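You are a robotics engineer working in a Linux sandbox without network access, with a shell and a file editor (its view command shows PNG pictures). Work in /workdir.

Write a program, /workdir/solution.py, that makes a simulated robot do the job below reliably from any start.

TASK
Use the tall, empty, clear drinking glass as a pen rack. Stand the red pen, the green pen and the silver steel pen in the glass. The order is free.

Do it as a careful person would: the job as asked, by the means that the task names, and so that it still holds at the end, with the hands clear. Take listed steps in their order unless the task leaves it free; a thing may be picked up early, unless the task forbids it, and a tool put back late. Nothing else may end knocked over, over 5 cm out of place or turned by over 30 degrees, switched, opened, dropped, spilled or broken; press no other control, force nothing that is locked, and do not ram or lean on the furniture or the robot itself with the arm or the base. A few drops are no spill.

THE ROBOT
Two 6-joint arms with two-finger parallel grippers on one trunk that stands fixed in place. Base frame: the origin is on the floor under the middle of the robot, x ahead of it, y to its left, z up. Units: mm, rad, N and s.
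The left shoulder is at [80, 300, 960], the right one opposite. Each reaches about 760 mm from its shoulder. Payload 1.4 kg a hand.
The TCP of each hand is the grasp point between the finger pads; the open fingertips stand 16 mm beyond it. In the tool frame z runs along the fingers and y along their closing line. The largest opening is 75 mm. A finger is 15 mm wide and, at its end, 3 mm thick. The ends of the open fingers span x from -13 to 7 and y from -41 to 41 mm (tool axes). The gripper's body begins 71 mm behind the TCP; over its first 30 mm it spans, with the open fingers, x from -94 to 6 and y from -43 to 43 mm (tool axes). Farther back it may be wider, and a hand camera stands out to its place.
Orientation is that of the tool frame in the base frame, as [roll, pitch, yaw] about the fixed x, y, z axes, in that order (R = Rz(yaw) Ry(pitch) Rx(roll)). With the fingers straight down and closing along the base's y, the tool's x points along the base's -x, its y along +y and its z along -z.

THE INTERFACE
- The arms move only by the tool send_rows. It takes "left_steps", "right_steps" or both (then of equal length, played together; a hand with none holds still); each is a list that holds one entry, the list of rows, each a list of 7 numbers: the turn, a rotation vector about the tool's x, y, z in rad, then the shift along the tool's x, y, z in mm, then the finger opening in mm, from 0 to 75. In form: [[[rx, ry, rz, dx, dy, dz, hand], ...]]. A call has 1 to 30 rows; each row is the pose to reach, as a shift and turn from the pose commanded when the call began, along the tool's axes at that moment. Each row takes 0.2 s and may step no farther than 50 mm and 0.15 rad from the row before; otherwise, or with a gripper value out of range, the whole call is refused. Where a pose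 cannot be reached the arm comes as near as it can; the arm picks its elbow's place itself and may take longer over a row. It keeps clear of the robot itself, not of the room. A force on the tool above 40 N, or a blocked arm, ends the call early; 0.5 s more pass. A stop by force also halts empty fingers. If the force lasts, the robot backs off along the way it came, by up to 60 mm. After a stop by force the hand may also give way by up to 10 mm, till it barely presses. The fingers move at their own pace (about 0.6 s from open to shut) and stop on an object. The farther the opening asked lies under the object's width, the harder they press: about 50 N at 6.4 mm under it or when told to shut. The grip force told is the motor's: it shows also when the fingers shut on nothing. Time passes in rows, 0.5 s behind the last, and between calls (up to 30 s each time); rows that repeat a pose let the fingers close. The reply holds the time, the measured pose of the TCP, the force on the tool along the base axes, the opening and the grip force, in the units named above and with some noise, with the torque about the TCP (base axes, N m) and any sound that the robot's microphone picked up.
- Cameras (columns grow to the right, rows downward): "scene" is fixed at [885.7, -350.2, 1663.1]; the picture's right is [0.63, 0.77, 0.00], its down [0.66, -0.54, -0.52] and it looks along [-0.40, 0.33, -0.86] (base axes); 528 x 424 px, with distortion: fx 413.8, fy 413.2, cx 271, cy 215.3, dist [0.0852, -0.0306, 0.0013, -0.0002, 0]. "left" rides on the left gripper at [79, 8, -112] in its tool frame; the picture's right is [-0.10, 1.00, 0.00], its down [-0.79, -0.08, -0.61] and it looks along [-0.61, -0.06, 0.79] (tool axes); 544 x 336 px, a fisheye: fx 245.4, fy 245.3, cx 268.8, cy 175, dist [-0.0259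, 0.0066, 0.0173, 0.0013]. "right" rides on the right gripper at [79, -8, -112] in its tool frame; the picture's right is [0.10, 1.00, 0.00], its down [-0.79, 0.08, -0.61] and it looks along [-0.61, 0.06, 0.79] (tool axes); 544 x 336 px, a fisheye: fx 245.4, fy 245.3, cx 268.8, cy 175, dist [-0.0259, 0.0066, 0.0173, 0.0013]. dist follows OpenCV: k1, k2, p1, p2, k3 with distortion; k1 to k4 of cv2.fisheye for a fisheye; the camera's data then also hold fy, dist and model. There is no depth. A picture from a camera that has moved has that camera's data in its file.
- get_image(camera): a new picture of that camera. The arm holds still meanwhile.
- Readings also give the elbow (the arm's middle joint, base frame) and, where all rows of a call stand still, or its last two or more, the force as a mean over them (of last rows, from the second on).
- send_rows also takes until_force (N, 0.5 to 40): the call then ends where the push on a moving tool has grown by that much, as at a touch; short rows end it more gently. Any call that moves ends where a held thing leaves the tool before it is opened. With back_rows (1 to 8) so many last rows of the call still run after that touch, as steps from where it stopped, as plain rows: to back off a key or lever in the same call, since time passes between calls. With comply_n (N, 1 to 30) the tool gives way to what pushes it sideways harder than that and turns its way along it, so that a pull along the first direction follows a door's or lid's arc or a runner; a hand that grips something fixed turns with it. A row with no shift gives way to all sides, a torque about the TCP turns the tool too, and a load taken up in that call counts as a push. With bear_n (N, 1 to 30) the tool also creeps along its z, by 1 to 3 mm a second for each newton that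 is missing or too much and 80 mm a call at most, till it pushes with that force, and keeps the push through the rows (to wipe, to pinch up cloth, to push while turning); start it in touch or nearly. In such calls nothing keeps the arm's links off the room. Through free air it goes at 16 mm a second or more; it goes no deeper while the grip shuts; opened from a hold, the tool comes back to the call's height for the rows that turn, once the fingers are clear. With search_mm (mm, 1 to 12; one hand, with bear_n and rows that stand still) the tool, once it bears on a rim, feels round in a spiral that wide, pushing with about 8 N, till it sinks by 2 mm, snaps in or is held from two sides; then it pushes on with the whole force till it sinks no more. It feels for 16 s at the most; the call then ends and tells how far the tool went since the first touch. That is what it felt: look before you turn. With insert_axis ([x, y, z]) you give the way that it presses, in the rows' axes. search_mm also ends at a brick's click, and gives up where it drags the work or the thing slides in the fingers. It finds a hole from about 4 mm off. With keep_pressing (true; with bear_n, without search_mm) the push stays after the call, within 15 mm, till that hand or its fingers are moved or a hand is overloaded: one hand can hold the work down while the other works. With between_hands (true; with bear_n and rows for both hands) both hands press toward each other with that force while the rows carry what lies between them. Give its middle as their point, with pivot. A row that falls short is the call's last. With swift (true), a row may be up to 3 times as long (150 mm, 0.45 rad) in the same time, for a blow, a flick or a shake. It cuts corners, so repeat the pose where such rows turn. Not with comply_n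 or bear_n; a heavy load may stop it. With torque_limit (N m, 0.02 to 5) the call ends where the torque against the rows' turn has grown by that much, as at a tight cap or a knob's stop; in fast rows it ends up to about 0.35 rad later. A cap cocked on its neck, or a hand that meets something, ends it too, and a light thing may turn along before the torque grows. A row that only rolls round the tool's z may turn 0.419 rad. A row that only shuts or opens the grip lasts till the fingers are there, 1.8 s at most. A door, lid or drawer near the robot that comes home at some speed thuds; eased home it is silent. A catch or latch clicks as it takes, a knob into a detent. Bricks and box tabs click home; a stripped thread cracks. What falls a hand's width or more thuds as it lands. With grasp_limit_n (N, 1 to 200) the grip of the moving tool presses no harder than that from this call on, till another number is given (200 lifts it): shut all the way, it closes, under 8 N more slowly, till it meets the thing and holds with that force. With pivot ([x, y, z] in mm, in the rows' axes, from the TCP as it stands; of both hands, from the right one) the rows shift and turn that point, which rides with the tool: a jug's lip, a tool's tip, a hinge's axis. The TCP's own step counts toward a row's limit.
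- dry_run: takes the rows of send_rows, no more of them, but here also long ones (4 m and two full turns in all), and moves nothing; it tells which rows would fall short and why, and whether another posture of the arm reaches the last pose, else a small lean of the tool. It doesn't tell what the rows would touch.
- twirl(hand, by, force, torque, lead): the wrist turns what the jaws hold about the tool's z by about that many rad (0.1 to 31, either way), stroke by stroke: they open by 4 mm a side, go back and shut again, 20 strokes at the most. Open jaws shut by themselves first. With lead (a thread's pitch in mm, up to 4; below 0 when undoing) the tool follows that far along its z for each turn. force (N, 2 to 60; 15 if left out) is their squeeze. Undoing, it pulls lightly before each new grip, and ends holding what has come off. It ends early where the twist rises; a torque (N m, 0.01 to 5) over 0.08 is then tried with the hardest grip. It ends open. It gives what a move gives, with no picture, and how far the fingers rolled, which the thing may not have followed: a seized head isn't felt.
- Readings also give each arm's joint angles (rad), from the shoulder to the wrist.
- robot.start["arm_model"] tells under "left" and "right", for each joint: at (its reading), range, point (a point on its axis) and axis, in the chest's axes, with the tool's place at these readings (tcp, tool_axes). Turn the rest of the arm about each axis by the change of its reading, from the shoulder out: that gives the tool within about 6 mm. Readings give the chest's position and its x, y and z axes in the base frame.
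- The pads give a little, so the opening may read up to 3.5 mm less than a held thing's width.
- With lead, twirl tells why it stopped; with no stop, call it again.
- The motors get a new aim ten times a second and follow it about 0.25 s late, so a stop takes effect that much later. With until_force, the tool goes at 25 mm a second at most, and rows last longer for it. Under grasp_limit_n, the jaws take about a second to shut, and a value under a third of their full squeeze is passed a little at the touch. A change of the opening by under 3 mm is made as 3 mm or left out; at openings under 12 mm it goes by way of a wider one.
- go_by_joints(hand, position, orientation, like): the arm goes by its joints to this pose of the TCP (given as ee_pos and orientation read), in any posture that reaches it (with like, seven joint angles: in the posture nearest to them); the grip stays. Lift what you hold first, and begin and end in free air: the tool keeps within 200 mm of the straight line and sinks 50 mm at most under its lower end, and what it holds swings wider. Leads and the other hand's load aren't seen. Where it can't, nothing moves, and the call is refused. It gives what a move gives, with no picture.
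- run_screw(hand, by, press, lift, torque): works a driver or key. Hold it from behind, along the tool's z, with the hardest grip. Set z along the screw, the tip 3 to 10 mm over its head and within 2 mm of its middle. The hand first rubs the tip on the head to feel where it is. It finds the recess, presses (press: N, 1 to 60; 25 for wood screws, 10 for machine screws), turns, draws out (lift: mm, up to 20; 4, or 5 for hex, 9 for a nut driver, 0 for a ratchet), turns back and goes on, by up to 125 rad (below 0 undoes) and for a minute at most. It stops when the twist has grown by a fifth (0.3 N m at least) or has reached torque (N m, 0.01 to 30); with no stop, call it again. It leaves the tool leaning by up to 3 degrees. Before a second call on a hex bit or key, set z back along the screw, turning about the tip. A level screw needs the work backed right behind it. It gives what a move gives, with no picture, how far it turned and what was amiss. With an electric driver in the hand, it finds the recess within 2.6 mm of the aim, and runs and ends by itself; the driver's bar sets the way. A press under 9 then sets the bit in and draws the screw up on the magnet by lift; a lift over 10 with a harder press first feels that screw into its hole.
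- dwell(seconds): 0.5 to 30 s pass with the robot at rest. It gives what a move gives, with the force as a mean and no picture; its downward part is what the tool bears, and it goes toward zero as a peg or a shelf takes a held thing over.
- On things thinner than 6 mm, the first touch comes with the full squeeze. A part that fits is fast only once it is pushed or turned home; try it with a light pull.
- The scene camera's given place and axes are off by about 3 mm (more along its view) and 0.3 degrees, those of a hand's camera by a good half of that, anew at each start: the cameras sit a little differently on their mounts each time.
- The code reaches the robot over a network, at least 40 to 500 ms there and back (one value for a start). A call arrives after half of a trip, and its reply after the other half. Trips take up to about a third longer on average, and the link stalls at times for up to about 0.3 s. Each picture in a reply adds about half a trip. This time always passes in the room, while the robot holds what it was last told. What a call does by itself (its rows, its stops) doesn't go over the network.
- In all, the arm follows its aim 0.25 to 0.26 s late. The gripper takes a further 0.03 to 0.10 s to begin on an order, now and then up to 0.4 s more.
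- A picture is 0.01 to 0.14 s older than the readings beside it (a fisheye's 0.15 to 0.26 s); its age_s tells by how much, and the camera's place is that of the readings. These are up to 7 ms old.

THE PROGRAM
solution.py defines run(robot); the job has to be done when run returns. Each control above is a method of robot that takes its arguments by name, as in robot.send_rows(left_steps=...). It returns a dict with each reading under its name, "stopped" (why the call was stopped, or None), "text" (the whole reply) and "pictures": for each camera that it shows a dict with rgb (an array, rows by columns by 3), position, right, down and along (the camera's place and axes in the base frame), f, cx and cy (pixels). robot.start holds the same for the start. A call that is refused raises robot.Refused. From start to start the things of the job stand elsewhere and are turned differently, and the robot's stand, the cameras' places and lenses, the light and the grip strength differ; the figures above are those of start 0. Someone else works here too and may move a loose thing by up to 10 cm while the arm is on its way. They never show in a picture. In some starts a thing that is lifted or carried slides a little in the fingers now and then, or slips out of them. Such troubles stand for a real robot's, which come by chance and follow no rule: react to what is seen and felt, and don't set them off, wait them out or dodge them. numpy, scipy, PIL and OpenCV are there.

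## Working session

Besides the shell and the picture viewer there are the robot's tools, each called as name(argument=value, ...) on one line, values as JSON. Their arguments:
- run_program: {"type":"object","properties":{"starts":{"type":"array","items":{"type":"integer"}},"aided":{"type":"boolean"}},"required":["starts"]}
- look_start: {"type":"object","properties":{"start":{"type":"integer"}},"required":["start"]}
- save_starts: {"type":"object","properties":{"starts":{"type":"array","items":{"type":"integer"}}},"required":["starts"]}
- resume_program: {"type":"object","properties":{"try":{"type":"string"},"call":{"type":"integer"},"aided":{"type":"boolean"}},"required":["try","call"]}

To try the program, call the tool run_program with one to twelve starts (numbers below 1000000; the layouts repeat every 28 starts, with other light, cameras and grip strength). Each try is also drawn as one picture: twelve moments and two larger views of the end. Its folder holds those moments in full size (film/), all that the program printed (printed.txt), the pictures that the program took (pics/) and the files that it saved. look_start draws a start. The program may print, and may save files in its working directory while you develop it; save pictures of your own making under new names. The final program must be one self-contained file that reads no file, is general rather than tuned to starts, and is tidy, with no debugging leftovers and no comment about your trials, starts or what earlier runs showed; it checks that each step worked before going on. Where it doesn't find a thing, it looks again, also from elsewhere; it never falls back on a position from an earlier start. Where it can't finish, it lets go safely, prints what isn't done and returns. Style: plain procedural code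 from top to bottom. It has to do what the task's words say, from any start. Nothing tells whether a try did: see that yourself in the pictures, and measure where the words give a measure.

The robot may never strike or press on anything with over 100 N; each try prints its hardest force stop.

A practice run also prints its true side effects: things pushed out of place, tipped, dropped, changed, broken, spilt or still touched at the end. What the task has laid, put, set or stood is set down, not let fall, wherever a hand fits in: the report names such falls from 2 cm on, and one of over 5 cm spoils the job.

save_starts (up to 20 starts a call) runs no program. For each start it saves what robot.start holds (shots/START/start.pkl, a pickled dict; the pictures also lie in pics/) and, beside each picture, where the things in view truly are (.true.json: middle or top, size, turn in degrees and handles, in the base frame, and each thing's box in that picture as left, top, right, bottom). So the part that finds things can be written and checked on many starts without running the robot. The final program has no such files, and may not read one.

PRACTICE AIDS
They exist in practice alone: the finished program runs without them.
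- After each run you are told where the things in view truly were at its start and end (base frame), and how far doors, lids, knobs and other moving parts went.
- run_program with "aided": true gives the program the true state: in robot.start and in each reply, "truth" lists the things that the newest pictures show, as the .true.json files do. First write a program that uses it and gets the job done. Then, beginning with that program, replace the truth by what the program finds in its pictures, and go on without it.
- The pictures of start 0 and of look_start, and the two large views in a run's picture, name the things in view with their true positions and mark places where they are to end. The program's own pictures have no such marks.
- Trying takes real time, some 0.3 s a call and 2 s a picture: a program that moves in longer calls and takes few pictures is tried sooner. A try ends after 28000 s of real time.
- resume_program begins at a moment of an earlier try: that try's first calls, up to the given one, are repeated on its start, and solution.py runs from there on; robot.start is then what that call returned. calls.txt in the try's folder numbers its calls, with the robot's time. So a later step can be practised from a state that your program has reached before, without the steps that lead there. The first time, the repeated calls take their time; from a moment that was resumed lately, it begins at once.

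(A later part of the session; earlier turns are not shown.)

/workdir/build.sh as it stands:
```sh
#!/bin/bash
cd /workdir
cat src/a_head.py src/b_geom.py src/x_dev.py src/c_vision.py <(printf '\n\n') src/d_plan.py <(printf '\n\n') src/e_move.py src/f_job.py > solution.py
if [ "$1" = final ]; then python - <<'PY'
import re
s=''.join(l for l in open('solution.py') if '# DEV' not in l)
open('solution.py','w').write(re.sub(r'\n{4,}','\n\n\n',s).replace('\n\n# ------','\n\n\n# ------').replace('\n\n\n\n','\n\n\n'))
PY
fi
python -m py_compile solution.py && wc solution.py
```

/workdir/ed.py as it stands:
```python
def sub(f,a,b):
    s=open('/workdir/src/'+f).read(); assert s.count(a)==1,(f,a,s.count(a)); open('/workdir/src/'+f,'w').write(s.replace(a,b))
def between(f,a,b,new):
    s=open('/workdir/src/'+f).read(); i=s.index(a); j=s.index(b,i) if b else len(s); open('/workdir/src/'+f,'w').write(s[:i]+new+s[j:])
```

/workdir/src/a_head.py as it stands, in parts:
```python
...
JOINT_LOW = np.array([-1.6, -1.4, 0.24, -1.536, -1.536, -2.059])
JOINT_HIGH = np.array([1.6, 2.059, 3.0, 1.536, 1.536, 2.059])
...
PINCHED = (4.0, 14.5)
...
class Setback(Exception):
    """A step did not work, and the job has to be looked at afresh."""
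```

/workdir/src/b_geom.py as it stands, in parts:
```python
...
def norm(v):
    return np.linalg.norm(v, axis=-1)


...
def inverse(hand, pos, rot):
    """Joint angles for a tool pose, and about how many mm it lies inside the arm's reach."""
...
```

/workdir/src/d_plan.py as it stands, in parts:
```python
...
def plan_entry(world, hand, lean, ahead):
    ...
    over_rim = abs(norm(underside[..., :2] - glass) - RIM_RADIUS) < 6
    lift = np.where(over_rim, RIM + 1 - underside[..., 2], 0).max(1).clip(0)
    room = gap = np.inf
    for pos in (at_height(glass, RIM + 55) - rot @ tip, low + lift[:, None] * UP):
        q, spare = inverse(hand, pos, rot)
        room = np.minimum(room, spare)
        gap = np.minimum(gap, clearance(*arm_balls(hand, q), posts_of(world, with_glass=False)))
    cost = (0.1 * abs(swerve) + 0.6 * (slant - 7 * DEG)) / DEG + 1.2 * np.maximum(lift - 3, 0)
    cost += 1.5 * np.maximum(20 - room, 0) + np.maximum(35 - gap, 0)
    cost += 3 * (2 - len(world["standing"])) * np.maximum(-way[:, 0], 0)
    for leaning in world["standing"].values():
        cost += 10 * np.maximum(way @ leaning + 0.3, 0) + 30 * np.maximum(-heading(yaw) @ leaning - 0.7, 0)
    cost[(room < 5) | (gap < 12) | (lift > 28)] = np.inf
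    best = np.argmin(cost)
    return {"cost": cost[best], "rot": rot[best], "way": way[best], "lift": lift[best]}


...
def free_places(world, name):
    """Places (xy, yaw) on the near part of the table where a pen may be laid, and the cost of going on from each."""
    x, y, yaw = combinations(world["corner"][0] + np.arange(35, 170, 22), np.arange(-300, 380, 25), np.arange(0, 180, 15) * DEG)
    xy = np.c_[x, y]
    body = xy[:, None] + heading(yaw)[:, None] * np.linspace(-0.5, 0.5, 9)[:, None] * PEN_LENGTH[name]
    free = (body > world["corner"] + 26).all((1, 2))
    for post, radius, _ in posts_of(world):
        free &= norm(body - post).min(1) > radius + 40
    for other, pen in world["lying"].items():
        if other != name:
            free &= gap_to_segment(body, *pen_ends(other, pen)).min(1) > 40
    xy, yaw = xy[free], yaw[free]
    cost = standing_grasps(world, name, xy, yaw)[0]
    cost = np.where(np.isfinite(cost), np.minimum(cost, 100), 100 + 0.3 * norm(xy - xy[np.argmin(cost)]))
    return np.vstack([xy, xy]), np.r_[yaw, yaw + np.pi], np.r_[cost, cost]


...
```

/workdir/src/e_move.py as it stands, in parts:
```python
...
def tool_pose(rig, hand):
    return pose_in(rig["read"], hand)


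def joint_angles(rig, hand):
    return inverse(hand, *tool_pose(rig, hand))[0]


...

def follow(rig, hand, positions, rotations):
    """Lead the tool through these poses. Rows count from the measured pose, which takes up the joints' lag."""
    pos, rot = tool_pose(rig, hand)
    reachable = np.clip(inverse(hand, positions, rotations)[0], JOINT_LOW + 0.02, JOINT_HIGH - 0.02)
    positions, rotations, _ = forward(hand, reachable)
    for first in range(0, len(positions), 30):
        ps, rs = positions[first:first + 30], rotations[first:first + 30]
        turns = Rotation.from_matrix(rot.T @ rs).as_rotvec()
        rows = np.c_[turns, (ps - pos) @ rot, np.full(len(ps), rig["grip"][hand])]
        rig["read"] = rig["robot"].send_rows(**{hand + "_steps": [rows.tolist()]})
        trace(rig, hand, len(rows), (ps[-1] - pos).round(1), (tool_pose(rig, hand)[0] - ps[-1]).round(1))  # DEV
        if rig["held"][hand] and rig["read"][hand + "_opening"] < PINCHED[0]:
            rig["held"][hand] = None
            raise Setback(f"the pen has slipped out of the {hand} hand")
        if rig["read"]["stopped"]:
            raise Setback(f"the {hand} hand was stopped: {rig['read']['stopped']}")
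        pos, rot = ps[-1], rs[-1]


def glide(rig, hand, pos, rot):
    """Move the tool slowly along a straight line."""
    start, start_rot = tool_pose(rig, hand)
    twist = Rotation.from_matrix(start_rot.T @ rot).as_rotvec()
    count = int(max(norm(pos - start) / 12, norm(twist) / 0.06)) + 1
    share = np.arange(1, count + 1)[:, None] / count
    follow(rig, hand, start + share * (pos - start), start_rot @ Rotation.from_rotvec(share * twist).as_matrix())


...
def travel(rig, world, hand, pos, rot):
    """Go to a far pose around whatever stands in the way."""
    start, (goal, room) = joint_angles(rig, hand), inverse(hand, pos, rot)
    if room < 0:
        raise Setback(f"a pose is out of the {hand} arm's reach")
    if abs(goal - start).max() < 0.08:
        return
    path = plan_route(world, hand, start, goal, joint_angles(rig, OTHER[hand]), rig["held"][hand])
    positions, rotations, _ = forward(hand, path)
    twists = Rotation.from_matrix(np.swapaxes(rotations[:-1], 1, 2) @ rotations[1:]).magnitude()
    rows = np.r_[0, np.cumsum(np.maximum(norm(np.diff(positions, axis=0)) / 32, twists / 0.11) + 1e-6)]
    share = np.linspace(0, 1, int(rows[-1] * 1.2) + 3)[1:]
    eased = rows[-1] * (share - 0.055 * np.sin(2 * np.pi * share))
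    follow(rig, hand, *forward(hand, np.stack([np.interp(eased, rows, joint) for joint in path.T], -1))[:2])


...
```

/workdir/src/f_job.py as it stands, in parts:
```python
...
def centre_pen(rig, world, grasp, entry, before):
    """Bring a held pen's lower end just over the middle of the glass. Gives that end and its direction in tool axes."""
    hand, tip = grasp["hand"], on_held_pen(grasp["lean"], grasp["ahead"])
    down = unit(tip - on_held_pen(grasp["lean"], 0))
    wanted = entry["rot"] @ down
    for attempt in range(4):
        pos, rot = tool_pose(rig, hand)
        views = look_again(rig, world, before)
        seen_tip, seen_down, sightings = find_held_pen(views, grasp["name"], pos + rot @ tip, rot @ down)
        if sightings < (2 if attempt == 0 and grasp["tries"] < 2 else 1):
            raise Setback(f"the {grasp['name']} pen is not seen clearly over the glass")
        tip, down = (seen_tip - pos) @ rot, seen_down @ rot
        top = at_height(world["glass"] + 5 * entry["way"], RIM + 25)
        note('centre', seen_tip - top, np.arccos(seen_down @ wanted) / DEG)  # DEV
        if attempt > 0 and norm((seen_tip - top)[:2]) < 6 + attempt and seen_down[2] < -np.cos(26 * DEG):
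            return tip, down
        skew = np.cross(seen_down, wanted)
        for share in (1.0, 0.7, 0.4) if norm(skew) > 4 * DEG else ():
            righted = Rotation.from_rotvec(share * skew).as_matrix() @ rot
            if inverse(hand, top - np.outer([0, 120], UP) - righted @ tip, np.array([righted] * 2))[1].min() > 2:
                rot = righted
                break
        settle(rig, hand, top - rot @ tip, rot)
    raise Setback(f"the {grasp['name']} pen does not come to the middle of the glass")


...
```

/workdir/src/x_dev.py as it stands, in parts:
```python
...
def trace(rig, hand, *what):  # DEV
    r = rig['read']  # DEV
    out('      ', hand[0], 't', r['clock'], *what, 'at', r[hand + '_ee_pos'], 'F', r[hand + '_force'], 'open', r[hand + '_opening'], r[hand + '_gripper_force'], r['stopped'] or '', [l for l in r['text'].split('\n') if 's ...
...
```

```bash
cd /workdir; export OMP_NUM_THREADS=1; grep -n "shade" src/c_vision.py; grep -n "np.interp(gap_to" src/d_plan.py; grep -n "come_to_rest" src/*.py; head -3 solution.py; tail -3 solution.py
sed -i "s/,\[sc\['position'\]\])/)/; s/standing={},fetches/standing={},viewpoints=[pickle.load(open(f'shots\/{s}\/start.pkl','rb'))['pictures']['scene']['position']],fetches/" tmp/plantest.py; time python tmp/plantest.py
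```

```text
41:def masked(cam, posts=(), pens=(), shade=8):
42:    """The picture with upright posts and lying pens masked out, and so much of the shade beside those pens."""
48:        blot(cam, clear, np.vstack([circle(end, 10 + shade, TABLE + PEN_RADIUS) for end in pen_ends(name, pen)]))
70:    hole = 1 - masked({**cam, "clear": np.ones_like(cam["clear"])}, pens=[(name, pen)], shade=0)["clear"]
32:            cost += np.interp(gap_to_segment(spot, *pen_ends(other, pen)), [0, 20, 24, 40], [250, 150, 24, 0])
"""Stand the red, the green and the steel pen in the drinking glass.

A pen is pinched near one end, swung upright, led into the glass under the eyes of the scene camera
            print(f"The {name} pen stands in the glass.")
        else:
            print(f"Not done: the {name} pen is not seen standing in the glass.")
 0 s: Fr k0 l-30 r0 c23 m33 r k0 l15 r0 c20 m29 [s7 h11 m28 w560]|r: Fl k0 l-35 r0 c20 m131 r k0 l10 r0 c17 m28 [s7 h0 m18 w560]|g: Fr k-16 l-35 r10 c55 m26 r k0 l15 r0 c23 m67 [s7 h0 m23 w560]2s
 1 s: l k0 l0 r-4 c13 m23 [s13 h4 m42 w500]                    |r: l k0 l0 r8 c34 m21 [s13 h3 m59 w440]                     |g: Fr k0 l-35 r0 c7 m46 l k0 l15 r0 c4 m57 [s7 h0 m82 w410] 1s
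 2 s: r k0 l10 r0 c3 m39 [s7 h0 m69 w320]                      |r: l k0 l10 r0 c7 m35 [s7 h0 m116 w530]                     |g: r k0 l30 r0 c17 m20 [s7 h0 m43 w350]                     0s
 3 s: l k0 l10 r0 c3 m41 [s7 h0 m74 w350]                      |r: Fl k-8 l-35 r5 c14 m25 r k0 l10 r0 c3 m51 [s7 h0 m91 w349]|g: r k0 l20 r0 c18 m51 [s7 h0 m113 w320]                    1s
 4 s: Fl k0 l-25 r0 c34 m24 l k0 l20 r0 c31 m61 [s13 h13 m17 w440]|r: Fl k0 l-20 r0 c33 m37 l k0 l10 r0 c31 m47 [s13 h3 m18 w470]|g: Fr k0 l-40 r0 c42 m27 l k0 l10 r0 c33 m28 [s13 h3 m22 w440]2s
 5 s: r k0 l10 r0 c3 m57 [s7 h0 m19 w380]                      |r: l k0 l15 r0 c7 m43 [s7 h0 m26 w350]                      |g: Fr k0 l-40 r0 c8 m35 r k0 l15 r0 c4 m56 [s7 h0 m64 w380] 1s
 6 s: r k0 l10 r0 c3 m85 [s7 h0 m53 w349]                      |r: Fl k0 l-30 r0 c7 m31 r k0 l15 r0 c4 m31 [s7 h0 m84 w349] |g: Fr k0 l-15 r0 c5 m29 r k0 l15 r0 c4 m39 [s7 h0 m84 w379] 3s
 7 s: l k0 l5 r0 c8 m37 [s7 h7 m20 w350]                       |r: l k0 l10 r0 c4 m33 [s7 h0 m28 w380]                      |g: Fr k-16 l-40 r10 c40 m25 l k0 l15 r0 c4 m57 [s7 h0 m44 w350]1s
 8 s: Fr k0 l-20 r0 c22 m36 r k0 l15 r0 c20 m27 [s7 h11 m19 w409]|r: Fl k0 l-30 r0 c24 m71 r k0 l15 r0 c21 m24 [s13 h3 m18 w440]|g: Fr k16 l-40 r-5 c49 m25 r k0 l15 r0 c23 m39 [s13 h3 m23 w409]3s
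 9 s: Fr k0 l-15 r0 c5 m51 r k0 l10 r0 c3 m71 [s7 h0 m68 w350] |r: Fl k0 l-15 r0 c5 m31 l k0 l10 r0 c3 m86 [s7 h0 m52 w379] |g: Fr k0 l-20 r0 c6 m29 r k0 l15 r0 c4 m56 [s7 h0 m99 w350] 3s
10 s: r k0 l10 r0 c3 m29 [s7 h0 m22 w350]                      |r: l k0 l10 r-12 c27 m26 [s7 h0 m46 w380]                   |g: Fr k0 l-15 r0 c5 m24 r k0 l15 r0 c4 m56 [s7 h0 m53 w350] 1s
11 s: r k0 l5 r0 c21 m34 [s7 h3 m19 w349]                      |r: l k0 l15 r0 c4 m27 [s7 h0 m60 w380]                      |g: r k0 l15 r0 c4 m29 [s7 h0 m35 w349]                      0s
12 s: l k0 l10 r8 c15 m27 [s7 h0 m91 w440]                     |r: Fl k0 l-10 r0 c4 m43 r k0 l10 r0 c3 m31 [s7 h0 m30 w349] |g: Fr k-16 l-40 r15 c56 m25 l k0 l15 r0 c4 m57 [s7 h0 m122 w499]2s
13 s: l k0 l5 r0 c5 m32 [s7 h3 m144 w470]                      |r: l k0 l30 r0 c10 m57 [s7 h0 m96 w320]                     |g: Fr k0 l-30 r0 c7 m46 l k0 l15 r0 c4 m38 [s7 h0 m156 w380]1s
14 s: r k0 l10 r0 c3 m62 [s7 h0 m71 w320]                      |r: l k0 l10 r0 c3 m41 [s7 h0 m126 w380]                     |g: r k0 l15 r0 c4 m28 [s7 h0 m102 w320]                     0s
15 s: l k0 l5 r0 c5 m43 [s7 h3 m54 w350]                       |r: Fl k0 l-10 r0 c4 m40 r k0 l10 r0 c3 m24 [s7 h0 m59 w379] |g: r k0 l15 r0 c5 m59 [s7 h0 m91 w349]                      1s
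16 s: l k0 l10 r0 c3 m60 [s7 h0 m51 w350]                      |r: Fl k0 l-10 r0 c5 m82 l k0 l15 r0 c4 m55 [s7 h0 m82 w320] |g: r k0 l20 r0 c5 m51 [s7 h0 m134 w350]                     1s
17 s: Fr k0 l-25 r0 c6 m40 r k0 l10 r0 c3 m40 [s7 h0 m50 w380] |r: Fl k0 l-10 r0 c6 m89 r k0 l15 r0 c5 m46 [s7 h0 m81 w380] |g: Fr k0 l-15 r0 c5 m32 r k0 l15 r0 c4 m56 [s7 h0 m81 w380] 3s
18 s: r k0 l5 r0 c13 m46 [s7 h7 m16 w380]                      |r: Fl k0 l-35 r0 c7 m35 r k0 l10 r0 c3 m31 [s7 h0 m25 w350] |g: Fr k0 l-35 r0 c7 m29 r k0 l15 r0 c4 m56 [s7 h0 m40 w380] 3s
19 s: l k0 l30 r0 c28 m23 [s13 h9 m46 w440]                    |r: l k0 l5 r0 c12 m37 [s7 h0 m20 w410]                      |g: Fr k0 l-35 r0 c21 m24 l k0 l5 r0 c17 m24 [s7 h0 m22 w410]1s
20 s: Fr k0 l-40 r0 c9 m78 l k0 l5 r0 c5 m29 [s7 h3 m21 w410]  |r: Fl k0 l-35 r0 c8 m24 l k0 l15 r0 c4 m76 [s7 h0 m36 w379] |g: Fr k0 l-40 r0 c10 m26 l k0 l15 r0 c4 m24 [s7 h0 m36 w409]3s
21 s: Fl k0 l-15 r0 c21 m29 l k0 l15 r0 c20 m41 [s7 h11 m19 w530]|r: Fl k0 l-15 r0 c21 m35 l k0 l15 r0 c20 m76 [s13 h3 m18 w530]|g: Fr k0 l-30 r0 c26 m45 l k0 l15 r0 c23 m24 [s13 h3 m23 w530]2s
22 s: r k0 l10 r0 c3 m91 [s7 h0 m38 w349]                      |r: l k0 l10 r0 c3 m31 [s7 h0 m20 w379]                      |g: r k0 l0 r-8 c29 m24 [s13 h3 m67 w379]                    0s
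23 s: l k0 l15 r0 c19 m56 [s7 h11 m27 w350]                    |r: Fl k0 l-10 r0 c4 m95 r k0 l5 r0 c3 m39 [s7 h0 m26 w379]  |g: Fr k0 l-10 r0 c5 m36 r k0 l15 r0 c4 m63 [s7 h0 m56 w379] 3s
24 s: l k0 l10 r0 c3 m59 [s7 h0 m160 w440]                     |r: Fl k0 l-10 r0 c5 m82 r k0 l10 r0 c4 m45 [s7 h0 m47 w349] |g: r k0 l20 r0 c5 m35 [s7 h0 m69 w320]                      1s
25 s: r k0 l10 r-8 c15 m31 [s7 h0 m34 w320]                    |r: l k0 l30 r0 c24 m18 [s7 h0 m20 w379]                     |g: Fr k8 l-40 r0 c15 m31 r k0 l15 r0 c4 m56 [s7 h0 m65 w350]1s
26 s: l k0 l15 r0 c20 m44 [s7 h11 m29 w350]                    |r: l k0 l10 r0 c16 m65 [s7 h0 m19 w410]                     |g: Fr k0 l-15 r0 c13 m39 r k0 l5 r0 c12 m73 [s7 h0 m23 w380]1s
27 s: l k0 l5 r0 c5 m35 [s7 h3 m29 w380]                       |r: Fl k0 l-30 r0 c8 m42 l k0 l10 r0 c5 m86 [s7 h0 m39 w380] |g: Fr k0 l-25 r0 c6 m42 l k0 l15 r0 c4 m61 [s7 h0 m44 w410] 3s
real	0m25.926s
user	0m49.154s
sys	0m0.368s
```

```bash
cd /workdir; export OMP_NUM_THREADS=1; python - <<'E'
from ed import *
sub('d_plan.py','''cost += 1.5 * np.maximum(20 - room, 0) + np.maximum(35 - gap, 0)''','''cost += np.maximum(20 - room, 0) + 0.5 * np.maximum(32 - room, 0) + np.maximum(35 - gap, 0)''')
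sub('e_move.py','''def follow(rig, hand, positions, rotations):
    """Lead the tool through these poses. Rows count from the measured pose, which takes up the joints' lag."""
    pos, rot = tool_pose(rig, hand)
    reachable = np.clip(inverse(hand, positions, rotations)[0], JOINT_LOW + 0.02, JOINT_HIGH - 0.02)
''','''def come_to_rest(rig, hand):
    """Wait until the soft arm has stopped swinging."""
    for _ in range(6):
        before = tool_pose(rig, hand)[0]
        rig["read"] = rig["robot"].dwell(seconds=0.5)
        if norm(tool_pose(rig, hand)[0] - before) < 2:
            break
        trace(rig, hand, 'SWING', (tool_pose(rig, hand)[0] - before).round(1))  # DEV


def follow(rig, hand, positions, rotations):
    """Lead the tool through these poses. Rows count from the measured pose, which takes up the joints' lag."""
    (pos, rot), start = tool_pose(rig, hand), joint_angles(rig, hand)
    reachable = np.clip(inverse(hand, positions, rotations)[0], JOINT_LOW + 0.02, JOINT_HIGH - 0.02)
''')
sub('e_move.py','''        trace(rig, hand, len(rows), (ps[-1] - pos).round(1), (tool_pose(rig, hand)[0] - ps[-1]).round(1))  # DEV
        if rig["held"][hand] and rig["read"][hand + "_opening"] < PINCHED[0]:
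            rig["held"][hand] = None
            raise Setback(f"the pen has slipped out of the {hand} hand")
        if rig["read"]["stopped"]:
            raise Setback(f"the {hand} hand was stopped: {rig['read']['stopped']}")
        pos, rot = ps[-1], rs[-1]
''','''        trace(rig, hand, len(rows), (ps[-1] - pos).round(1), (tool_pose(rig, hand)[0] - ps[-1]).round(1))  # DEV
        stopped, pos, rot = rig["read"]["stopped"], ps[-1], rs[-1]
        if stopped:
            break
    if stopped or abs(reachable - start).max() > 0.1:
        come_to_rest(rig, hand)
    if rig["held"][hand] and rig["read"][hand + "_opening"] < PINCHED[0]:
        rig["held"][hand] = None
        raise Setback(f"the pen has slipped out of the {hand} hand")
    if stopped:
        raise Setback(f"the {hand} hand was stopped: {stopped}")
''')
sub('e_move.py','''    """Move the tool slowly along a straight line."""
    start, start_rot = tool_pose(rig, hand)
    twist = Rotation.from_matrix(start_rot.T @ rot).as_rotvec()
    count = int(max(norm(pos - start) / 12, norm(twist) / 0.06)) + 1
    share = np.arange(1, count + 1)[:, None] / count
    follow(rig, hand, start + share * (pos - start), start_rot @ Rotation.from_rotvec(share * twist).as_matrix())
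''','''    """Move the tool slowly along a straight line, and more slowly where the joints of a stretched arm would race."""
    def poses(count):
        share = np.linspace(0, 1, count + 1)[:, None]
        return start + share * (pos - start), start_rot @ Rotation.from_rotvec(share * twist).as_matrix()

    start, start_rot = tool_pose(rig, hand)
    twist = Rotation.from_matrix(start_rot.T @ rot).as_rotvec()
    joint_rate = 10 * abs(np.diff(inverse(hand, *poses(10))[0], axis=0)).max()
    positions, rotations = poses(int(max(norm(pos - start) / 12, norm(twist) / 0.06, joint_rate / 0.05)) + 1)
    follow(rig, hand, positions[1:], rotations[1:])
''')
sub('e_move.py','''    rows = np.r_[0, np.cumsum(np.maximum(norm(np.diff(positions, axis=0)) / 32, twists / 0.11) + 1e-6)]
''','''    steps = [norm(np.diff(positions, axis=0)) / 32, twists / 0.11, abs(np.diff(path, axis=0)).max(1) / 0.11]
    rows = np.r_[0, np.cumsum(np.max(steps, 0) + 1e-6)]
''')
sub('f_job.py','''np.array([righted] * 2))[1].min() > 2:''','''np.array([righted] * 2))[1].min() > 9:''')
sub('d_plan.py','''    xy, yaw = xy[free], yaw[free]
''','''    if not free.any():
        raise Setback(f"there is no free place for the {name} pen")
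    xy, yaw = xy[free], yaw[free]
''')
E
./build.sh; python tmp/plantest.py | cut -c1-190
```

```text
 1320  8757 65901 solution.py
 0 s: Fr k0 l-30 r0 c25 m33 r k0 l15 r0 c22 m29 [s7 h11 m28 w560]|r: Fl k0 l-30 r0 c23 m113 r k0 l15 r0 c20 m24 [s13 h3 m26 w560]|g: Fr k-16 l-35 r10 c55 m26 r k0 l15 r0 c24 m67 [s13 h3 m31 
 1 s: l k0 l0 r-4 c13 m23 [s13 h4 m42 w500]                    |r: l k0 l0 r8 c34 m21 [s13 h3 m59 w440]                     |g: Fr k0 l-35 r0 c7 m46 l k0 l15 r0 c4 m57 [s7 h0 m82 w410] 2s
 2 s: r k0 l10 r0 c3 m39 [s7 h0 m69 w320]                      |r: l k0 l10 r0 c7 m35 [s7 h0 m116 w530]                     |g: r k0 l30 r0 c17 m20 [s7 h0 m43 w350]                     0s
 3 s: l k0 l10 r0 c3 m41 [s7 h0 m74 w350]                      |r: Fl k-8 l-35 r5 c14 m25 r k0 l10 r0 c3 m51 [s7 h0 m91 w349]|g: r k0 l20 r0 c18 m51 [s7 h0 m113 w320]                    1s
 4 s: Fl k0 l-25 r0 c39 m24 l k0 l20 r0 c36 m61 [s13 h12 m24 w440]|r: Fl k0 l-20 r0 c45 m37 l k0 l25 r0 c43 m26 [s19 h5 m29 w470]|g: Fr k0 l-40 r0 c64 m27 l k0 l10 r0 c56 m28 [s13 h3 m18 w47
 5 s: r k0 l5 r0 c5 m60 [s7 h3 m35 w380]                       |r: l k0 l15 r0 c9 m43 [s7 h0 m31 w350]                      |g: Fr k0 l-40 r0 c8 m35 r k0 l15 r0 c4 m56 [s7 h0 m51 w380] 1s
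 6 s: r k0 l10 r0 c3 m85 [s7 h0 m53 w349]                      |r: Fl k0 l-30 r0 c7 m31 r k0 l15 r0 c4 m31 [s7 h0 m84 w349] |g: Fr k0 l-15 r0 c5 m29 r k0 l15 r0 c4 m39 [s7 h0 m84 w379] 3s
 7 s: l k0 l5 r0 c14 m37 [s7 h7 m20 w350]                      |r: l k0 l15 r0 c6 m38 [s7 h0 m44 w350]                      |g: Fr k-16 l-40 r10 c40 m25 r k0 l15 r0 c4 m56 [s7 h0 m62 w349]1s
 8 s: Fr k0 l-20 r0 c28 m36 r k0 l15 r0 c26 m27 [s7 h11 m19 w409]|r: Fl k0 l-30 r0 c30 m71 r k0 l15 r0 c27 m24 [s13 h3 m18 w440]|g: Fr k16 l-40 r-5 c54 m25 r k0 l15 r0 c28 m39 [s13 h3 m23 w4
 9 s: Fr k0 l-15 r0 c5 m51 r k0 l10 r0 c3 m71 [s7 h0 m68 w350] |r: Fl k0 l-15 r0 c5 m31 l k0 l10 r0 c3 m86 [s7 h0 m52 w379] |g: Fr k0 l-20 r0 c6 m29 r k0 l15 r0 c4 m56 [s7 h0 m99 w350] 3s
10 s: r k0 l5 r0 c5 m25 [s7 h3 m38 w350]                       |r: l k0 l10 r-12 c27 m26 [s7 h0 m46 w380]                   |g: Fr k0 l-15 r0 c5 m24 r k0 l15 r0 c4 m56 [s7 h0 m53 w350] 2s
11 s: r k0 l5 r0 c27 m34 [s7 h3 m19 w349]                      |r: l k0 l15 r0 c4 m27 [s7 h0 m60 w380]                      |g: r k0 l15 r0 c4 m29 [s7 h0 m35 w349]                      0s
12 s: l k0 l10 r8 c15 m27 [s7 h0 m91 w440]                     |r: Fl k0 l-10 r0 c5 m43 r k0 l5 r0 c4 m36 [s7 h0 m45 w349]  |g: Fr k-16 l-40 r15 c56 m25 l k0 l15 r0 c4 m57 [s7 h0 m122 w499]2
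13 s: l k0 l5 r0 c5 m32 [s7 h3 m144 w470]                      |r: l k0 l30 r0 c10 m57 [s7 h0 m96 w320]                     |g: Fr k0 l-30 r0 c7 m46 l k0 l15 r0 c4 m38 [s7 h0 m156 w380]1s
14 s: r k0 l10 r0 c3 m62 [s7 h0 m71 w320]                      |r: l k0 l10 r0 c3 m41 [s7 h0 m126 w380]                     |g: r k0 l15 r0 c4 m28 [s7 h0 m102 w320]                     0s
15 s: l k0 l5 r0 c5 m43 [s7 h3 m54 w350]                       |r: Fl k0 l-10 r0 c4 m40 r k0 l10 r0 c3 m24 [s7 h0 m59 w379] |g: r k0 l15 r0 c5 m59 [s7 h0 m91 w349]                      1s
16 s: l k0 l10 r0 c3 m60 [s7 h0 m51 w350]                      |r: Fl k0 l-10 r0 c5 m82 l k0 l15 r0 c4 m55 [s7 h0 m82 w320] |g: r k0 l20 r0 c5 m51 [s7 h0 m134 w350]                     1s
17 s: Fr k0 l-25 r0 c6 m40 r k0 l10 r0 c3 m40 [s7 h0 m50 w380] |r: Fl k0 l-10 r0 c6 m89 r k0 l15 r0 c5 m46 [s7 h0 m81 w380] |g: Fr k0 l-15 r0 c5 m32 r k0 l15 r0 c4 m56 [s7 h0 m81 w380] 3s
18 s: r k0 l10 r0 c16 m40 [s7 h12 m30 w350]                    |r: Fl k0 l-35 r0 c9 m35 l k0 l15 r0 c6 m25 [s7 h0 m32 w350] |g: Fr k0 l-35 r0 c15 m29 r k0 l15 r0 c12 m56 [s7 h0 m40 w350]3s
19 s: l k0 l30 r0 c28 m23 [s13 h9 m46 w440]                    |r: l k0 l5 r0 c12 m37 [s7 h0 m37 w410]                      |g: Fr k0 l-35 r0 c16 m24 l k0 l5 r0 c12 m24 [s7 h0 m37 w440]1s
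20 s: Fr k0 l-40 r0 c14 m78 l k0 l5 r0 c10 m29 [s7 h3 m21 w410]|r: Fl k0 l-35 r0 c8 m24 l k0 l15 r0 c4 m76 [s7 h0 m36 w379] |g: Fr k0 l-40 r0 c10 m26 l k0 l15 r0 c4 m24 [s7 h0 m36 w409]4s
21 s: Fl k0 l-15 r0 c27 m29 l k0 l15 r0 c26 m41 [s7 h11 m19 w530]|r: Fl k0 l-15 r0 c27 m35 l k0 l15 r0 c26 m76 [s13 h3 m18 w530]|g: Fr k0 l-30 r0 c31 m45 l k0 l15 r0 c28 m24 [s13 h3 m23 w530
22 s: r k0 l10 r0 c3 m91 [s7 h0 m38 w349]                      |r: l k0 l5 r0 c3 m52 [s7 h0 m35 w379]                       |g: r k0 l0 r-8 c29 m24 [s13 h3 m67 w379]                    0s
23 s: l k0 l15 r0 c21 m56 [s7 h11 m27 w350]                    |r: Fl k0 l-10 r0 c4 m95 r k0 l10 r0 c3 m37 [s7 h0 m41 w379] |g: Fr k0 l-10 r0 c13 m36 r k0 l0 r0 c12 m68 [s7 h0 m35 w379]3s
24 s: l k0 l10 r0 c3 m59 [s7 h0 m160 w440]                     |r: Fl k0 l-10 r0 c5 m82 r k0 l10 r0 c4 m45 [s7 h0 m47 w349] |g: r k0 l20 r0 c5 m35 [s7 h0 m69 w320]                      1s
25 s: r k0 l10 r-8 c15 m31 [s7 h0 m34 w320]                    |r: l k0 l30 r0 c24 m18 [s7 h0 m39 w379]                     |g: Fr k8 l-40 r0 c17 m31 l k0 l15 r0 c5 m57 [s7 h0 m130 w349]1s
26 s: l k0 l15 r0 c21 m44 [s7 h11 m29 w350]                    |r: l k0 l15 r0 c21 m63 [s13 h3 m27 w410]                    |g: Fr k0 l-15 r0 c18 m39 r k0 l5 r0 c16 m73 [s7 h0 m23 w380]1s
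27 s: l k0 l5 r0 c6 m35 [s7 h3 m29 w380]                       |r: Fl k0 l-30 r0 c8 m42 l k0 l10 r0 c5 m86 [s7 h0 m39 w380] |g: Fr k0 l-25 r0 c6 m42 l k0 l15 r0 c4 m61 [s7 h0 m44 w410] 3s
```

run_program(starts=[159,161,164,165,166,167,168,172,176,179,186,189], aided=true)

```text
start 159: the program ran to its end; ended at 511 s after 303 calls; force stops 0; side effects: none; picture: runs/017_start159/film.png
truly, at the start (base frame, mm): pen middle [577.0, 246.0, 785.0], turned 109.0 degrees; drinking glass middle [728.0, 104.0, 838.0], turned -161.0 degrees; pen middle [659.0, -161.0, 785.0], turned 177.0 degrees; steel pen middle [575.0, 10.0, 785.0], turned -152.0 degrees; water bottle middle [770.0, 250.0, 886.0], turned -90.0 degrees; lid middle [770.0, 250.0, 990.0], turned -90.0 degrees; foil pouch middle [780.0, 380.0, 782.0], turned -95.0 degrees; foil pouch middle [780.0, 490.0, 782.0], turned -86.0 degrees
truly, at the end (base frame, mm): pen middle [740.0, 114.0, 854.0], turned 106.0 degrees; drinking glass middle [728.0, 105.0, 838.0], turned -162.0 degrees; pen middle [719.0, 93.0, 856.0], turned 16.0 degrees; steel pen middle [722.0, 105.0, 845.0], turned -165.0 degrees
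truly, parts that move: sealer arm turns from 0 (shut) to 24 (open) degrees: -0 at the start, -0 to -0 on the way, -0 at the end; top bench pedestal drawer slides from 0 (shut) to 455 (open) mm: 0 at the start, 0 to 0 on the way, 0 at the end
Starting afresh: the red pen is not under the hand
The steel pen stands in the glass.
The red pen stands in the glass.
The green pen stands in the glass.

start 161: the program ran to its end; ended at 570 s after 442 calls; force stops 0; side effects: none; picture: runs/017_start161/film.png
truly, at the start (base frame, mm): pen middle [569.0, 335.0, 785.0], turned 175.0 degrees; drinking glass middle [775.0, 114.0, 838.0], turned 12.0 degrees; pen middle [587.0, -73.0, 785.0], turned 20.0 degrees; steel pen middle [560.0, 172.0, 785.0], turned -29.0 degrees
truly, at the end (base frame, mm): pen middle [761.0, 99.0, 858.0], turned -157.0 degrees; drinking glass middle [774.0, 114.0, 838.0], turned 13.0 degrees; pen middle [760.0, 124.0, 857.0], turned 162.0 degrees; steel pen middle [772.0, 112.0, 844.0], turned -9.0 degrees
truly, parts that move: sealer arm turns from 0 (shut) to 24 (open) degrees: -0 at the start, -0 to -0 on the way, -0 at the end; top bench pedestal drawer slides from 0 (shut) to 455 (open) mm: 0 at the start, 0 to 0 on the way, 0 at the end
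Starting afresh: the pen has slipped out of the left hand
Starting afresh: the left hand was stopped: stopped in row 1 (left hand): the held thing left the tool; the commanded pose is now the measured one
Once more: the steel pen does not come to the middle of the glass
Once more: the left hand was stopped: stopped in row 6 (left hand): the arm was blocked; the commanded pose is now the measured one
Starting afresh: the pen has slipped out of the left hand
The steel pen stands in the glass.
The red pen stands in the glass.
The green pen stands in the glass.

start 164: the program ran to its end; ended at 389 s after 287 calls; force stops 0; side effects: none; picture: runs/017_start164/film.png
truly, at the start (base frame, mm): pen middle [497.0, 275.0, 785.0], turned -8.0 degrees; drinking glass middle [561.0, 143.0, 838.0], turned 176.0 degrees; pen middle [525.0, -145.0, 785.0], turned 139.0 degrees; steel pen middle [376.0, 162.0, 785.0], turned 105.0 degrees; water bottle middle [670.0, 250.0, 886.0], turned -90.0 degrees; lid middle [670.0, 250.0, 990.0], turned -90.0 degrees; foil pouch middle [680.0, 380.0, 782.0], turned -95.0 degrees; foil pouch middle [680.0, 490.0, 782.0], turned -86.0 degrees; sponge middle [675.0, 615.0, 796.0]
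truly, at the end (base frame, mm): pen middle [549.0, 145.0, 852.0], turned -137.0 degrees; drinking glass middle [560.0, 143.0, 838.0], turned 176.0 degrees; pen middle [547.0, 127.0, 858.0], turned -143.0 degrees; steel pen middle [572.0, 143.0, 851.0], turned 49.0 degrees; lid middle [670.0, 250.0, 990.0], turned -90.0 degrees; water bottle middle [670.0, 250.0, 886.0], turned -90.0 degrees; foil pouch middle [680.0, 380.0, 782.0], turned -95.0 degrees; foil pouch middle [680.0, 490.0, 782.0], turned -86.0 degrees
truly, parts that move: sealer arm turns from 0 (shut) to 24 (open) degrees: -0 at the start, -0 to -0 on the way, -0 at the end
Starting afresh: the red pen is not seen between the fingers
The steel pen stands in the glass.
The red pen stands in the glass.
The green pen stands in the glass.

start 165: the program ran to its end; ended at 540 s after 362 calls; force stops 0; side effects: none; picture: runs/017_start165/film.png
truly, at the start (base frame, mm): pen middle [579.0, 195.0, 785.0], turned -65.0 degrees; drinking glass middle [624.0, 63.0, 838.0], turned -99.0 degrees; pen middle [651.0, -118.0, 785.0], turned 148.0 degrees; steel pen middle [454.0, 91.0, 785.0], turned 116.0 degrees; water bottle middle [720.0, 200.0, 886.0], turned -90.0 degrees; foil pouch middle [730.0, 330.0, 782.0], turned -95.0 degrees; lid middle [720.0, 200.0, 990.0], turned -90.0 degrees; foil pouch middle [730.0, 440.0, 782.0], turned -86.0 degrees; sponge middle [725.0, 565.0, 796.0]
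truly, at the end (base frame, mm): pen middle [607.0, 73.0, 857.0], turned -14.0 degrees; drinking glass middle [622.0, 62.0, 838.0], turned -97.0 degrees; pen middle [603.0, 58.0, 858.0], turned -9.0 degrees; steel pen middle [626.0, 69.0, 845.0], turned 92.0 degrees
truly, parts that move: sealer arm turns from 0 (shut) to 24 (open) degrees: -0 at the start, -0 to -0 on the way, -0 at the end
Starting afresh: the steel pen is not under the hand
Starting afresh: the red pen is not seen between the fingers
Starting afresh: the red pen is not seen between the fingers
Starting afresh: the red pen is not seen between the fingers
Starting afresh: the red pen is not seen between the fingers
The steel pen stands in the glass.
The red pen stands in the glass.
The green pen stands in the glass.

start 166: the program ran to its end; ended at 294 s after 233 calls; force stops 0; side effects: none; picture: runs/017_start166/film.png
truly, at the start (base frame, mm): pen middle [494.0, 148.0, 785.0], turned -119.0 degrees; drinking glass middle [715.0, -20.0, 838.0], turned 50.0 degrees; pen middle [550.0, -210.0, 785.0], turned 55.0 degrees; steel pen middle [458.0, -22.0, 785.0], turned 26.0 degrees; foil pouch middle [730.0, 280.0, 782.0], turned -95.0 degrees; water bottle middle [720.0, 150.0, 886.0], turned -90.0 degrees; foil pouch middle [730.0, 390.0, 782.0], turned -86.0 degrees; lid middle [720.0, 150.0, 990.0], turned -90.0 degrees; sponge middle [725.0, 515.0, 796.0]
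truly, at the end (base frame, mm): pen middle [709.0, -35.0, 853.0], turned -172.0 degrees; drinking glass middle [714.0, -21.0, 838.0], turned 51.0 degrees; pen middle [734.0, -25.0, 857.0], turned 163.0 degrees; steel pen middle [703.0, -22.0, 845.0], turned -74.0 degrees
truly, parts that move: sealer arm turns from 0 (shut) to 24 (open) degrees: -0 at the start, -0 to -0 on the way, -0 at the end
The steel pen stands in the glass.
The red pen stands in the glass.
The green pen stands in the glass.

start 167: the program ran to its end; ended at 560 s after 361 calls; force stops 3, the hardest at 40 N; side effects: none; picture: runs/017_start167/film.png
truly, at the start (base frame, mm): pen middle [613.0, 194.0, 785.0], turned 140.0 degrees; drinking glass middle [702.0, 37.0, 838.0], turned -140.0 degrees; pen middle [609.0, -266.0, 785.0], turned 17.0 degrees; steel pen middle [474.0, 40.0, 785.0], turned 66.0 degrees; foil pouch middle [730.0, 280.0, 782.0], turned -95.0 degrees; water bottle middle [720.0, 150.0, 886.0], turned -90.0 degrees; foil pouch middle [730.0, 390.0, 782.0], turned -86.0 degrees; lid middle [720.0, 150.0, 990.0], turned -90.0 degrees; sponge middle [725.0, 515.0, 796.0]
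truly, at the end (base frame, mm): pen middle [683.0, 27.0, 858.0], turned -164.0 degrees; drinking glass middle [702.0, 37.0, 838.0], turned -140.0 degrees; pen middle [690.0, 49.0, 857.0], turned 158.0 degrees; steel pen middle [713.0, 19.0, 851.0], turned -66.0 degrees
truly, parts that move: sealer arm turns from 0 (shut) to 24 (open) degrees: -0 at the start, -0 to -0 on the way, -0 at the end; top bench pedestal drawer slides from 0 (shut) to 455 (open) mm: 0 at the start, 0 to 0 on the way, 0 at the end
Starting afresh: the red pen lies too far from where it was seen
Starting afresh: the red pen is not under the hand
Starting afresh: the left hand was stopped: stopped in row 9 (left hand): the force on the tool passed its limit at 40 N (the readings are from after the stop); the commanded pose is now the measured one
Starting afresh: the left hand was stopped: stopped in row 2 (left hand): the force on the tool passed its limit at 40 N (the readings are from after the stop); the commanded pose is now the measured one
Starting afresh: the red pen is not under the hand
Starting afresh: the red pen is not under the hand
The steel pen stands in the glass.
The red pen stands in the glass.
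The green pen stands in the glass.

start 168: the program ran to its end; ended at 110 s after 65 calls; force stops 0; side effects: none; picture: runs/017_start168/film.png
truly, at the start (base frame, mm): pen middle [527.0, 192.0, 785.0], turned -155.0 degrees; drinking glass middle [778.0, -168.0, 838.0], turned -108.0 degrees; pen middle [643.0, -191.0, 785.0], turned 86.0 degrees; steel pen middle [537.0, 32.0, 785.0], turned 17.0 degrees; foil pouch middle [780.0, 280.0, 782.0], turned -95.0 degrees; water bottle middle [770.0, 150.0, 886.0], turned -90.0 degrees; foil pouch middle [780.0, 390.0, 782.0], turned -86.0 degrees; lid middle [770.0, 150.0, 990.0], turned -90.0 degrees; sponge middle [775.0, 515.0, 796.0]
truly, at the end (base frame, mm): pen middle [527.0, 192.0, 785.0], turned -155.0 degrees; drinking glass middle [778.0, -168.0, 838.0], turned -108.0 degrees; pen middle [643.0, -191.0, 785.0], turned 86.0 degrees; steel pen middle [527.0, -206.0, 785.0], turned -71.0 degrees
Starting afresh: the left hand has no place to watch from
Starting afresh: the left hand has no place to watch from
Starting afresh: the left hand has no place to watch from
Starting afresh: the left hand has no place to watch from
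Starting afresh: the left hand has no place to watch from
Starting afresh: the left hand has no place to watch from
Starting afresh: the left hand has no place to watch from
Not done: the steel pen is not seen standing in the glass.
Not done: the red pen is not seen standing in the glass.
Not done: the green pen is not seen standing in the glass.

start 172: the program ran to its end; ended at 430 s after 341 calls; force stops 0; side effects: none; picture: runs/017_start172/film.png
truly, at the start (base frame, mm): pen middle [581.0, 303.0, 785.0], turned 141.0 degrees; drinking glass middle [773.0, 58.0, 838.0], turned -38.0 degrees; pen middle [660.0, -191.0, 785.0], turned 143.0 degrees; steel pen middle [536.0, -14.0, 785.0], turned 144.0 degrees
truly, at the end (base frame, mm): pen middle [774.0, 71.0, 852.0], turned -35.0 degrees; drinking glass middle [773.0, 59.0, 838.0], turned -39.0 degrees; pen middle [759.0, 46.0, 857.0], turned 18.0 degrees; steel pen middle [766.0, 66.0, 844.0], turned 25.0 degrees
truly, parts that move: top bench pedestal drawer slides from 0 (shut) to 455 (open) mm: 0 at the start, 0 to 0 on the way, 0 at the end; sealer arm turns from 0 (shut) to 24 (open) degrees: -0 at the start, -0 to -0 on the way, -0 at the end
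The steel pen stands in the glass.
The red pen stands in the glass.
The green pen stands in the glass.

start 176: the program ran to its end; ended at 675 s after 496 calls; force stops 0; side effects: none; picture: runs/017_start176/film.png
truly, at the start (base frame, mm): pen middle [602.0, 234.0, 785.0], turned 167.0 degrees; drinking glass middle [754.0, -45.0, 838.0], turned -111.0 degrees; pen middle [701.0, -202.0, 785.0], turned 137.0 degrees; steel pen middle [548.0, -119.0, 785.0], turned 62.0 degrees; water bottle middle [770.0, 200.0, 886.0], turned -90.0 degrees; foil pouch middle [780.0, 330.0, 782.0], turned -95.0 degrees; lid middle [770.0, 200.0, 990.0], turned -90.0 degrees; foil pouch middle [780.0, 440.0, 782.0], turned -86.0 degrees
truly, at the end (base frame, mm): pen middle [742.0, -35.0, 855.0], turned 1.0 degrees; drinking glass middle [754.0, -45.0, 838.0], turned -111.0 degrees; pen middle [753.0, -44.0, 859.0], turned -178.0 degrees; steel pen middle [749.0, -53.0, 845.0], turned -75.0 degrees
truly, parts that move: sealer arm turns from 0 (shut) to 24 (open) degrees: -0 at the start, -0 to -0 on the way, -0 at the end
Starting afresh: the pen has slipped out of the right hand
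Starting afresh: the left hand was stopped: stopped in row 1 (right hand): the held thing left the tool; the commanded pose is now the measured one
Once more: the steel pen is held up in the glass
Once more: the steel pen is held up in the glass
Once more: the green pen is held up in the glass
The steel pen stands in the glass.
The red pen stands in the glass.
The green pen stands in the glass.

start 179: the program ran to its end; ended at 287 s after 211 calls; force stops 0; side effects: none; picture: runs/017_start179/film.png
truly, at the start (base frame, mm): pen middle [568.0, 242.0, 785.0], turned 52.0 degrees; drinking glass middle [654.0, 79.0, 838.0], turned -53.0 degrees; pen middle [562.0, -151.0, 785.0], turned -104.0 degrees; steel pen middle [448.0, -24.0, 785.0], turned 152.0 degrees; water bottle middle [720.0, 200.0, 886.0], turned -90.0 degrees; foil pouch middle [730.0, 330.0, 782.0], turned -95.0 degrees; lid middle [720.0, 200.0, 990.0], turned -90.0 degrees; foil pouch middle [730.0, 440.0, 782.0], turned -86.0 degrees; sponge middle [725.0, 565.0, 796.0]
truly, at the end (base frame, mm): pen middle [643.0, 62.0, 857.0], turned 45.0 degrees; drinking glass middle [653.0, 79.0, 838.0], turned -56.0 degrees; pen middle [632.0, 76.0, 858.0], turned -168.0 degrees; steel pen middle [667.0, 96.0, 851.0], turned 64.0 degrees
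truly, parts that move: sealer arm turns from 0 (shut) to 24 (open) degrees: -0 at the start, -0 to -0 on the way, -0 at the end; top bench pedestal drawer slides from 0 (shut) to 455 (open) mm: 0 at the start, 0 to 0 on the way, 0 at the end
Starting afresh: the steel pen is not under the hand
The steel pen stands in the glass.
The red pen stands in the glass.
The green pen stands in the glass.

start 186: the program ran to its end; ended at 723 s after 456 calls; force stops 0; side effects: none; picture: runs/017_start186/film.png
truly, at the start (base frame, mm): pen middle [602.0, 144.0, 785.0], turned 32.0 degrees; drinking glass middle [711.0, -10.0, 838.0], turned 40.0 degrees; pen middle [627.0, -105.0, 785.0], turned -9.0 degrees; steel pen middle [452.0, -73.0, 785.0], turned 125.0 degrees; water bottle middle [720.0, 200.0, 886.0], turned -90.0 degrees; foil pouch middle [730.0, 330.0, 782.0], turned -95.0 degrees; lid middle [720.0, 200.0, 990.0], turned -90.0 degrees; foil pouch middle [730.0, 440.0, 782.0], turned -86.0 degrees; sponge middle [725.0, 565.0, 796.0]
truly, at the end (base frame, mm): pen middle [759.0, 3.0, 785.0], turned -32.0 degrees; drinking glass middle [683.0, -8.0, 838.0], turned 49.0 degrees; pen middle [662.0, -12.0, 859.0], turned 16.0 degrees; steel pen middle [684.0, -11.0, 844.0], turned 76.0 degrees
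truly, parts that move: sealer arm turns from 0 (shut) to 24 (open) degrees: -0 at the start, -0 to -0 on the way, -0 at the end
Starting afresh: the pen has slipped out of the right hand
Starting afresh: the fingers do not get astride the red pen
Once more: the pen has slipped out of the left hand
Starting afresh: the pen has slipped out of the left hand
Once more: the red pen is not seen clearly over the glass
Once more: the red pen is not seen clearly over the glass
Starting afresh: the glass has been moved
Starting afresh: no pen lies within reach
Starting afresh: no pen lies within reach
Starting afresh: no pen lies within reach
The steel pen stands in the glass.
Not done: the red pen is not seen standing in the glass.
The green pen stands in the glass.

start 189: the program ran to its end; ended at 478 s after 354 calls; force stops 0; side effects: none; picture: runs/017_start189/film.png
truly, at the start (base frame, mm): pen middle [569.0, 335.0, 785.0], turned 175.0 degrees; drinking glass middle [775.0, 114.0, 838.0], turned 12.0 degrees; pen middle [587.0, -73.0, 785.0], turned 20.0 degrees; steel pen middle [560.0, 172.0, 785.0], turned -29.0 degrees; water bottle middle [770.0, 250.0, 886.0], turned -90.0 degrees; lid middle [770.0, 250.0, 990.0], turned -90.0 degrees; foil pouch middle [780.0, 380.0, 782.0], turned -95.0 degrees; foil pouch middle [780.0, 490.0, 782.0], turned -86.0 degrees
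truly, at the end (base frame, mm): pen middle [772.0, 94.0, 858.0], turned -91.0 degrees; drinking glass middle [774.0, 114.0, 838.0], turned 10.0 degrees; pen middle [769.0, 129.0, 856.0], turned 137.0 degrees; steel pen middle [763.0, 114.0, 845.0], turned 81.0 degrees
truly, parts that move: top bench pedestal drawer slides from 0 (shut) to 455 (open) mm: 0 at the start, 0 to 0 on the way, 0 at the end; sealer arm turns from 0 (shut) to 24 (open) degrees: -0 at the start, -0 to -0 on the way, -0 at the end
Starting afresh: the steel pen is not under the hand
The steel pen stands in the glass.
The red pen stands in the glass.
The green pen stands in the glass.
```

```bash
cd /workdir; cat > tmp/d.sh <<'E'
#!/bin/bash
# usage: d.sh run_start from,to
a=(${1//_/ }); f=$(printf "runs/%03d_start%s/dev.txt" ${a[0]} ${a[1]})
if [ -z "$2" ]; then grep -n 'Once more\|afresh\|^--' $f | cut -c1-90 | tr '\n' ' ' | sed 's/:-- /:/g'; echo; else
sed -n "$2" $f | sed -e "s/array//g; s/[()']//g; s/  */ /g; s/\.\([] ,]\)/\1/g" | cut -c1-${3:-210}; fi
E
chmod +x tmp/d.sh; tmp/d.sh 17_167
```

```text
3:survey 11:watch 18:hover steel 26:touch steel 40:shut steel 46:lifted 49:above steel 70:bottom steel 86:release steel 91:confirm steel 98:survey 106:hover red 114:Starting afresh: the red pen lies too far from where it was seen 116:survey 124:hover red 131:Starting afresh: the red pen is not under the hand 133:survey 141:hover red 149:touch red 154:Starting afresh: the left hand was stopped: stopped in row 9 (left hand): the force on 158:Starting afresh: the left hand was stopped: stopped in row 2 (left hand): the force on 160:survey 168:hover green 176:touch green 192:touch green 208:shut green 215:lay green 231:survey 239:watch 246:hover green 254:touch green 268:shut green 274:lifted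 277:above green 293:bottom green 311:release green 316:confirm green 323:survey 331:hover red 338:Starting afresh: the red pen is not under the hand 340:survey 348:hover red 355:Starting afresh: the red pen is not under the hand 357:survey 365:hover red 373:touch red 393:touch red 406:shut red 413:lay red 427:survey 435:watch 442:hover red 450:touch red 463:shut red 470:lifted 473:above red 490:bottom red 508:release red 513:confirm red 520:survey 
```

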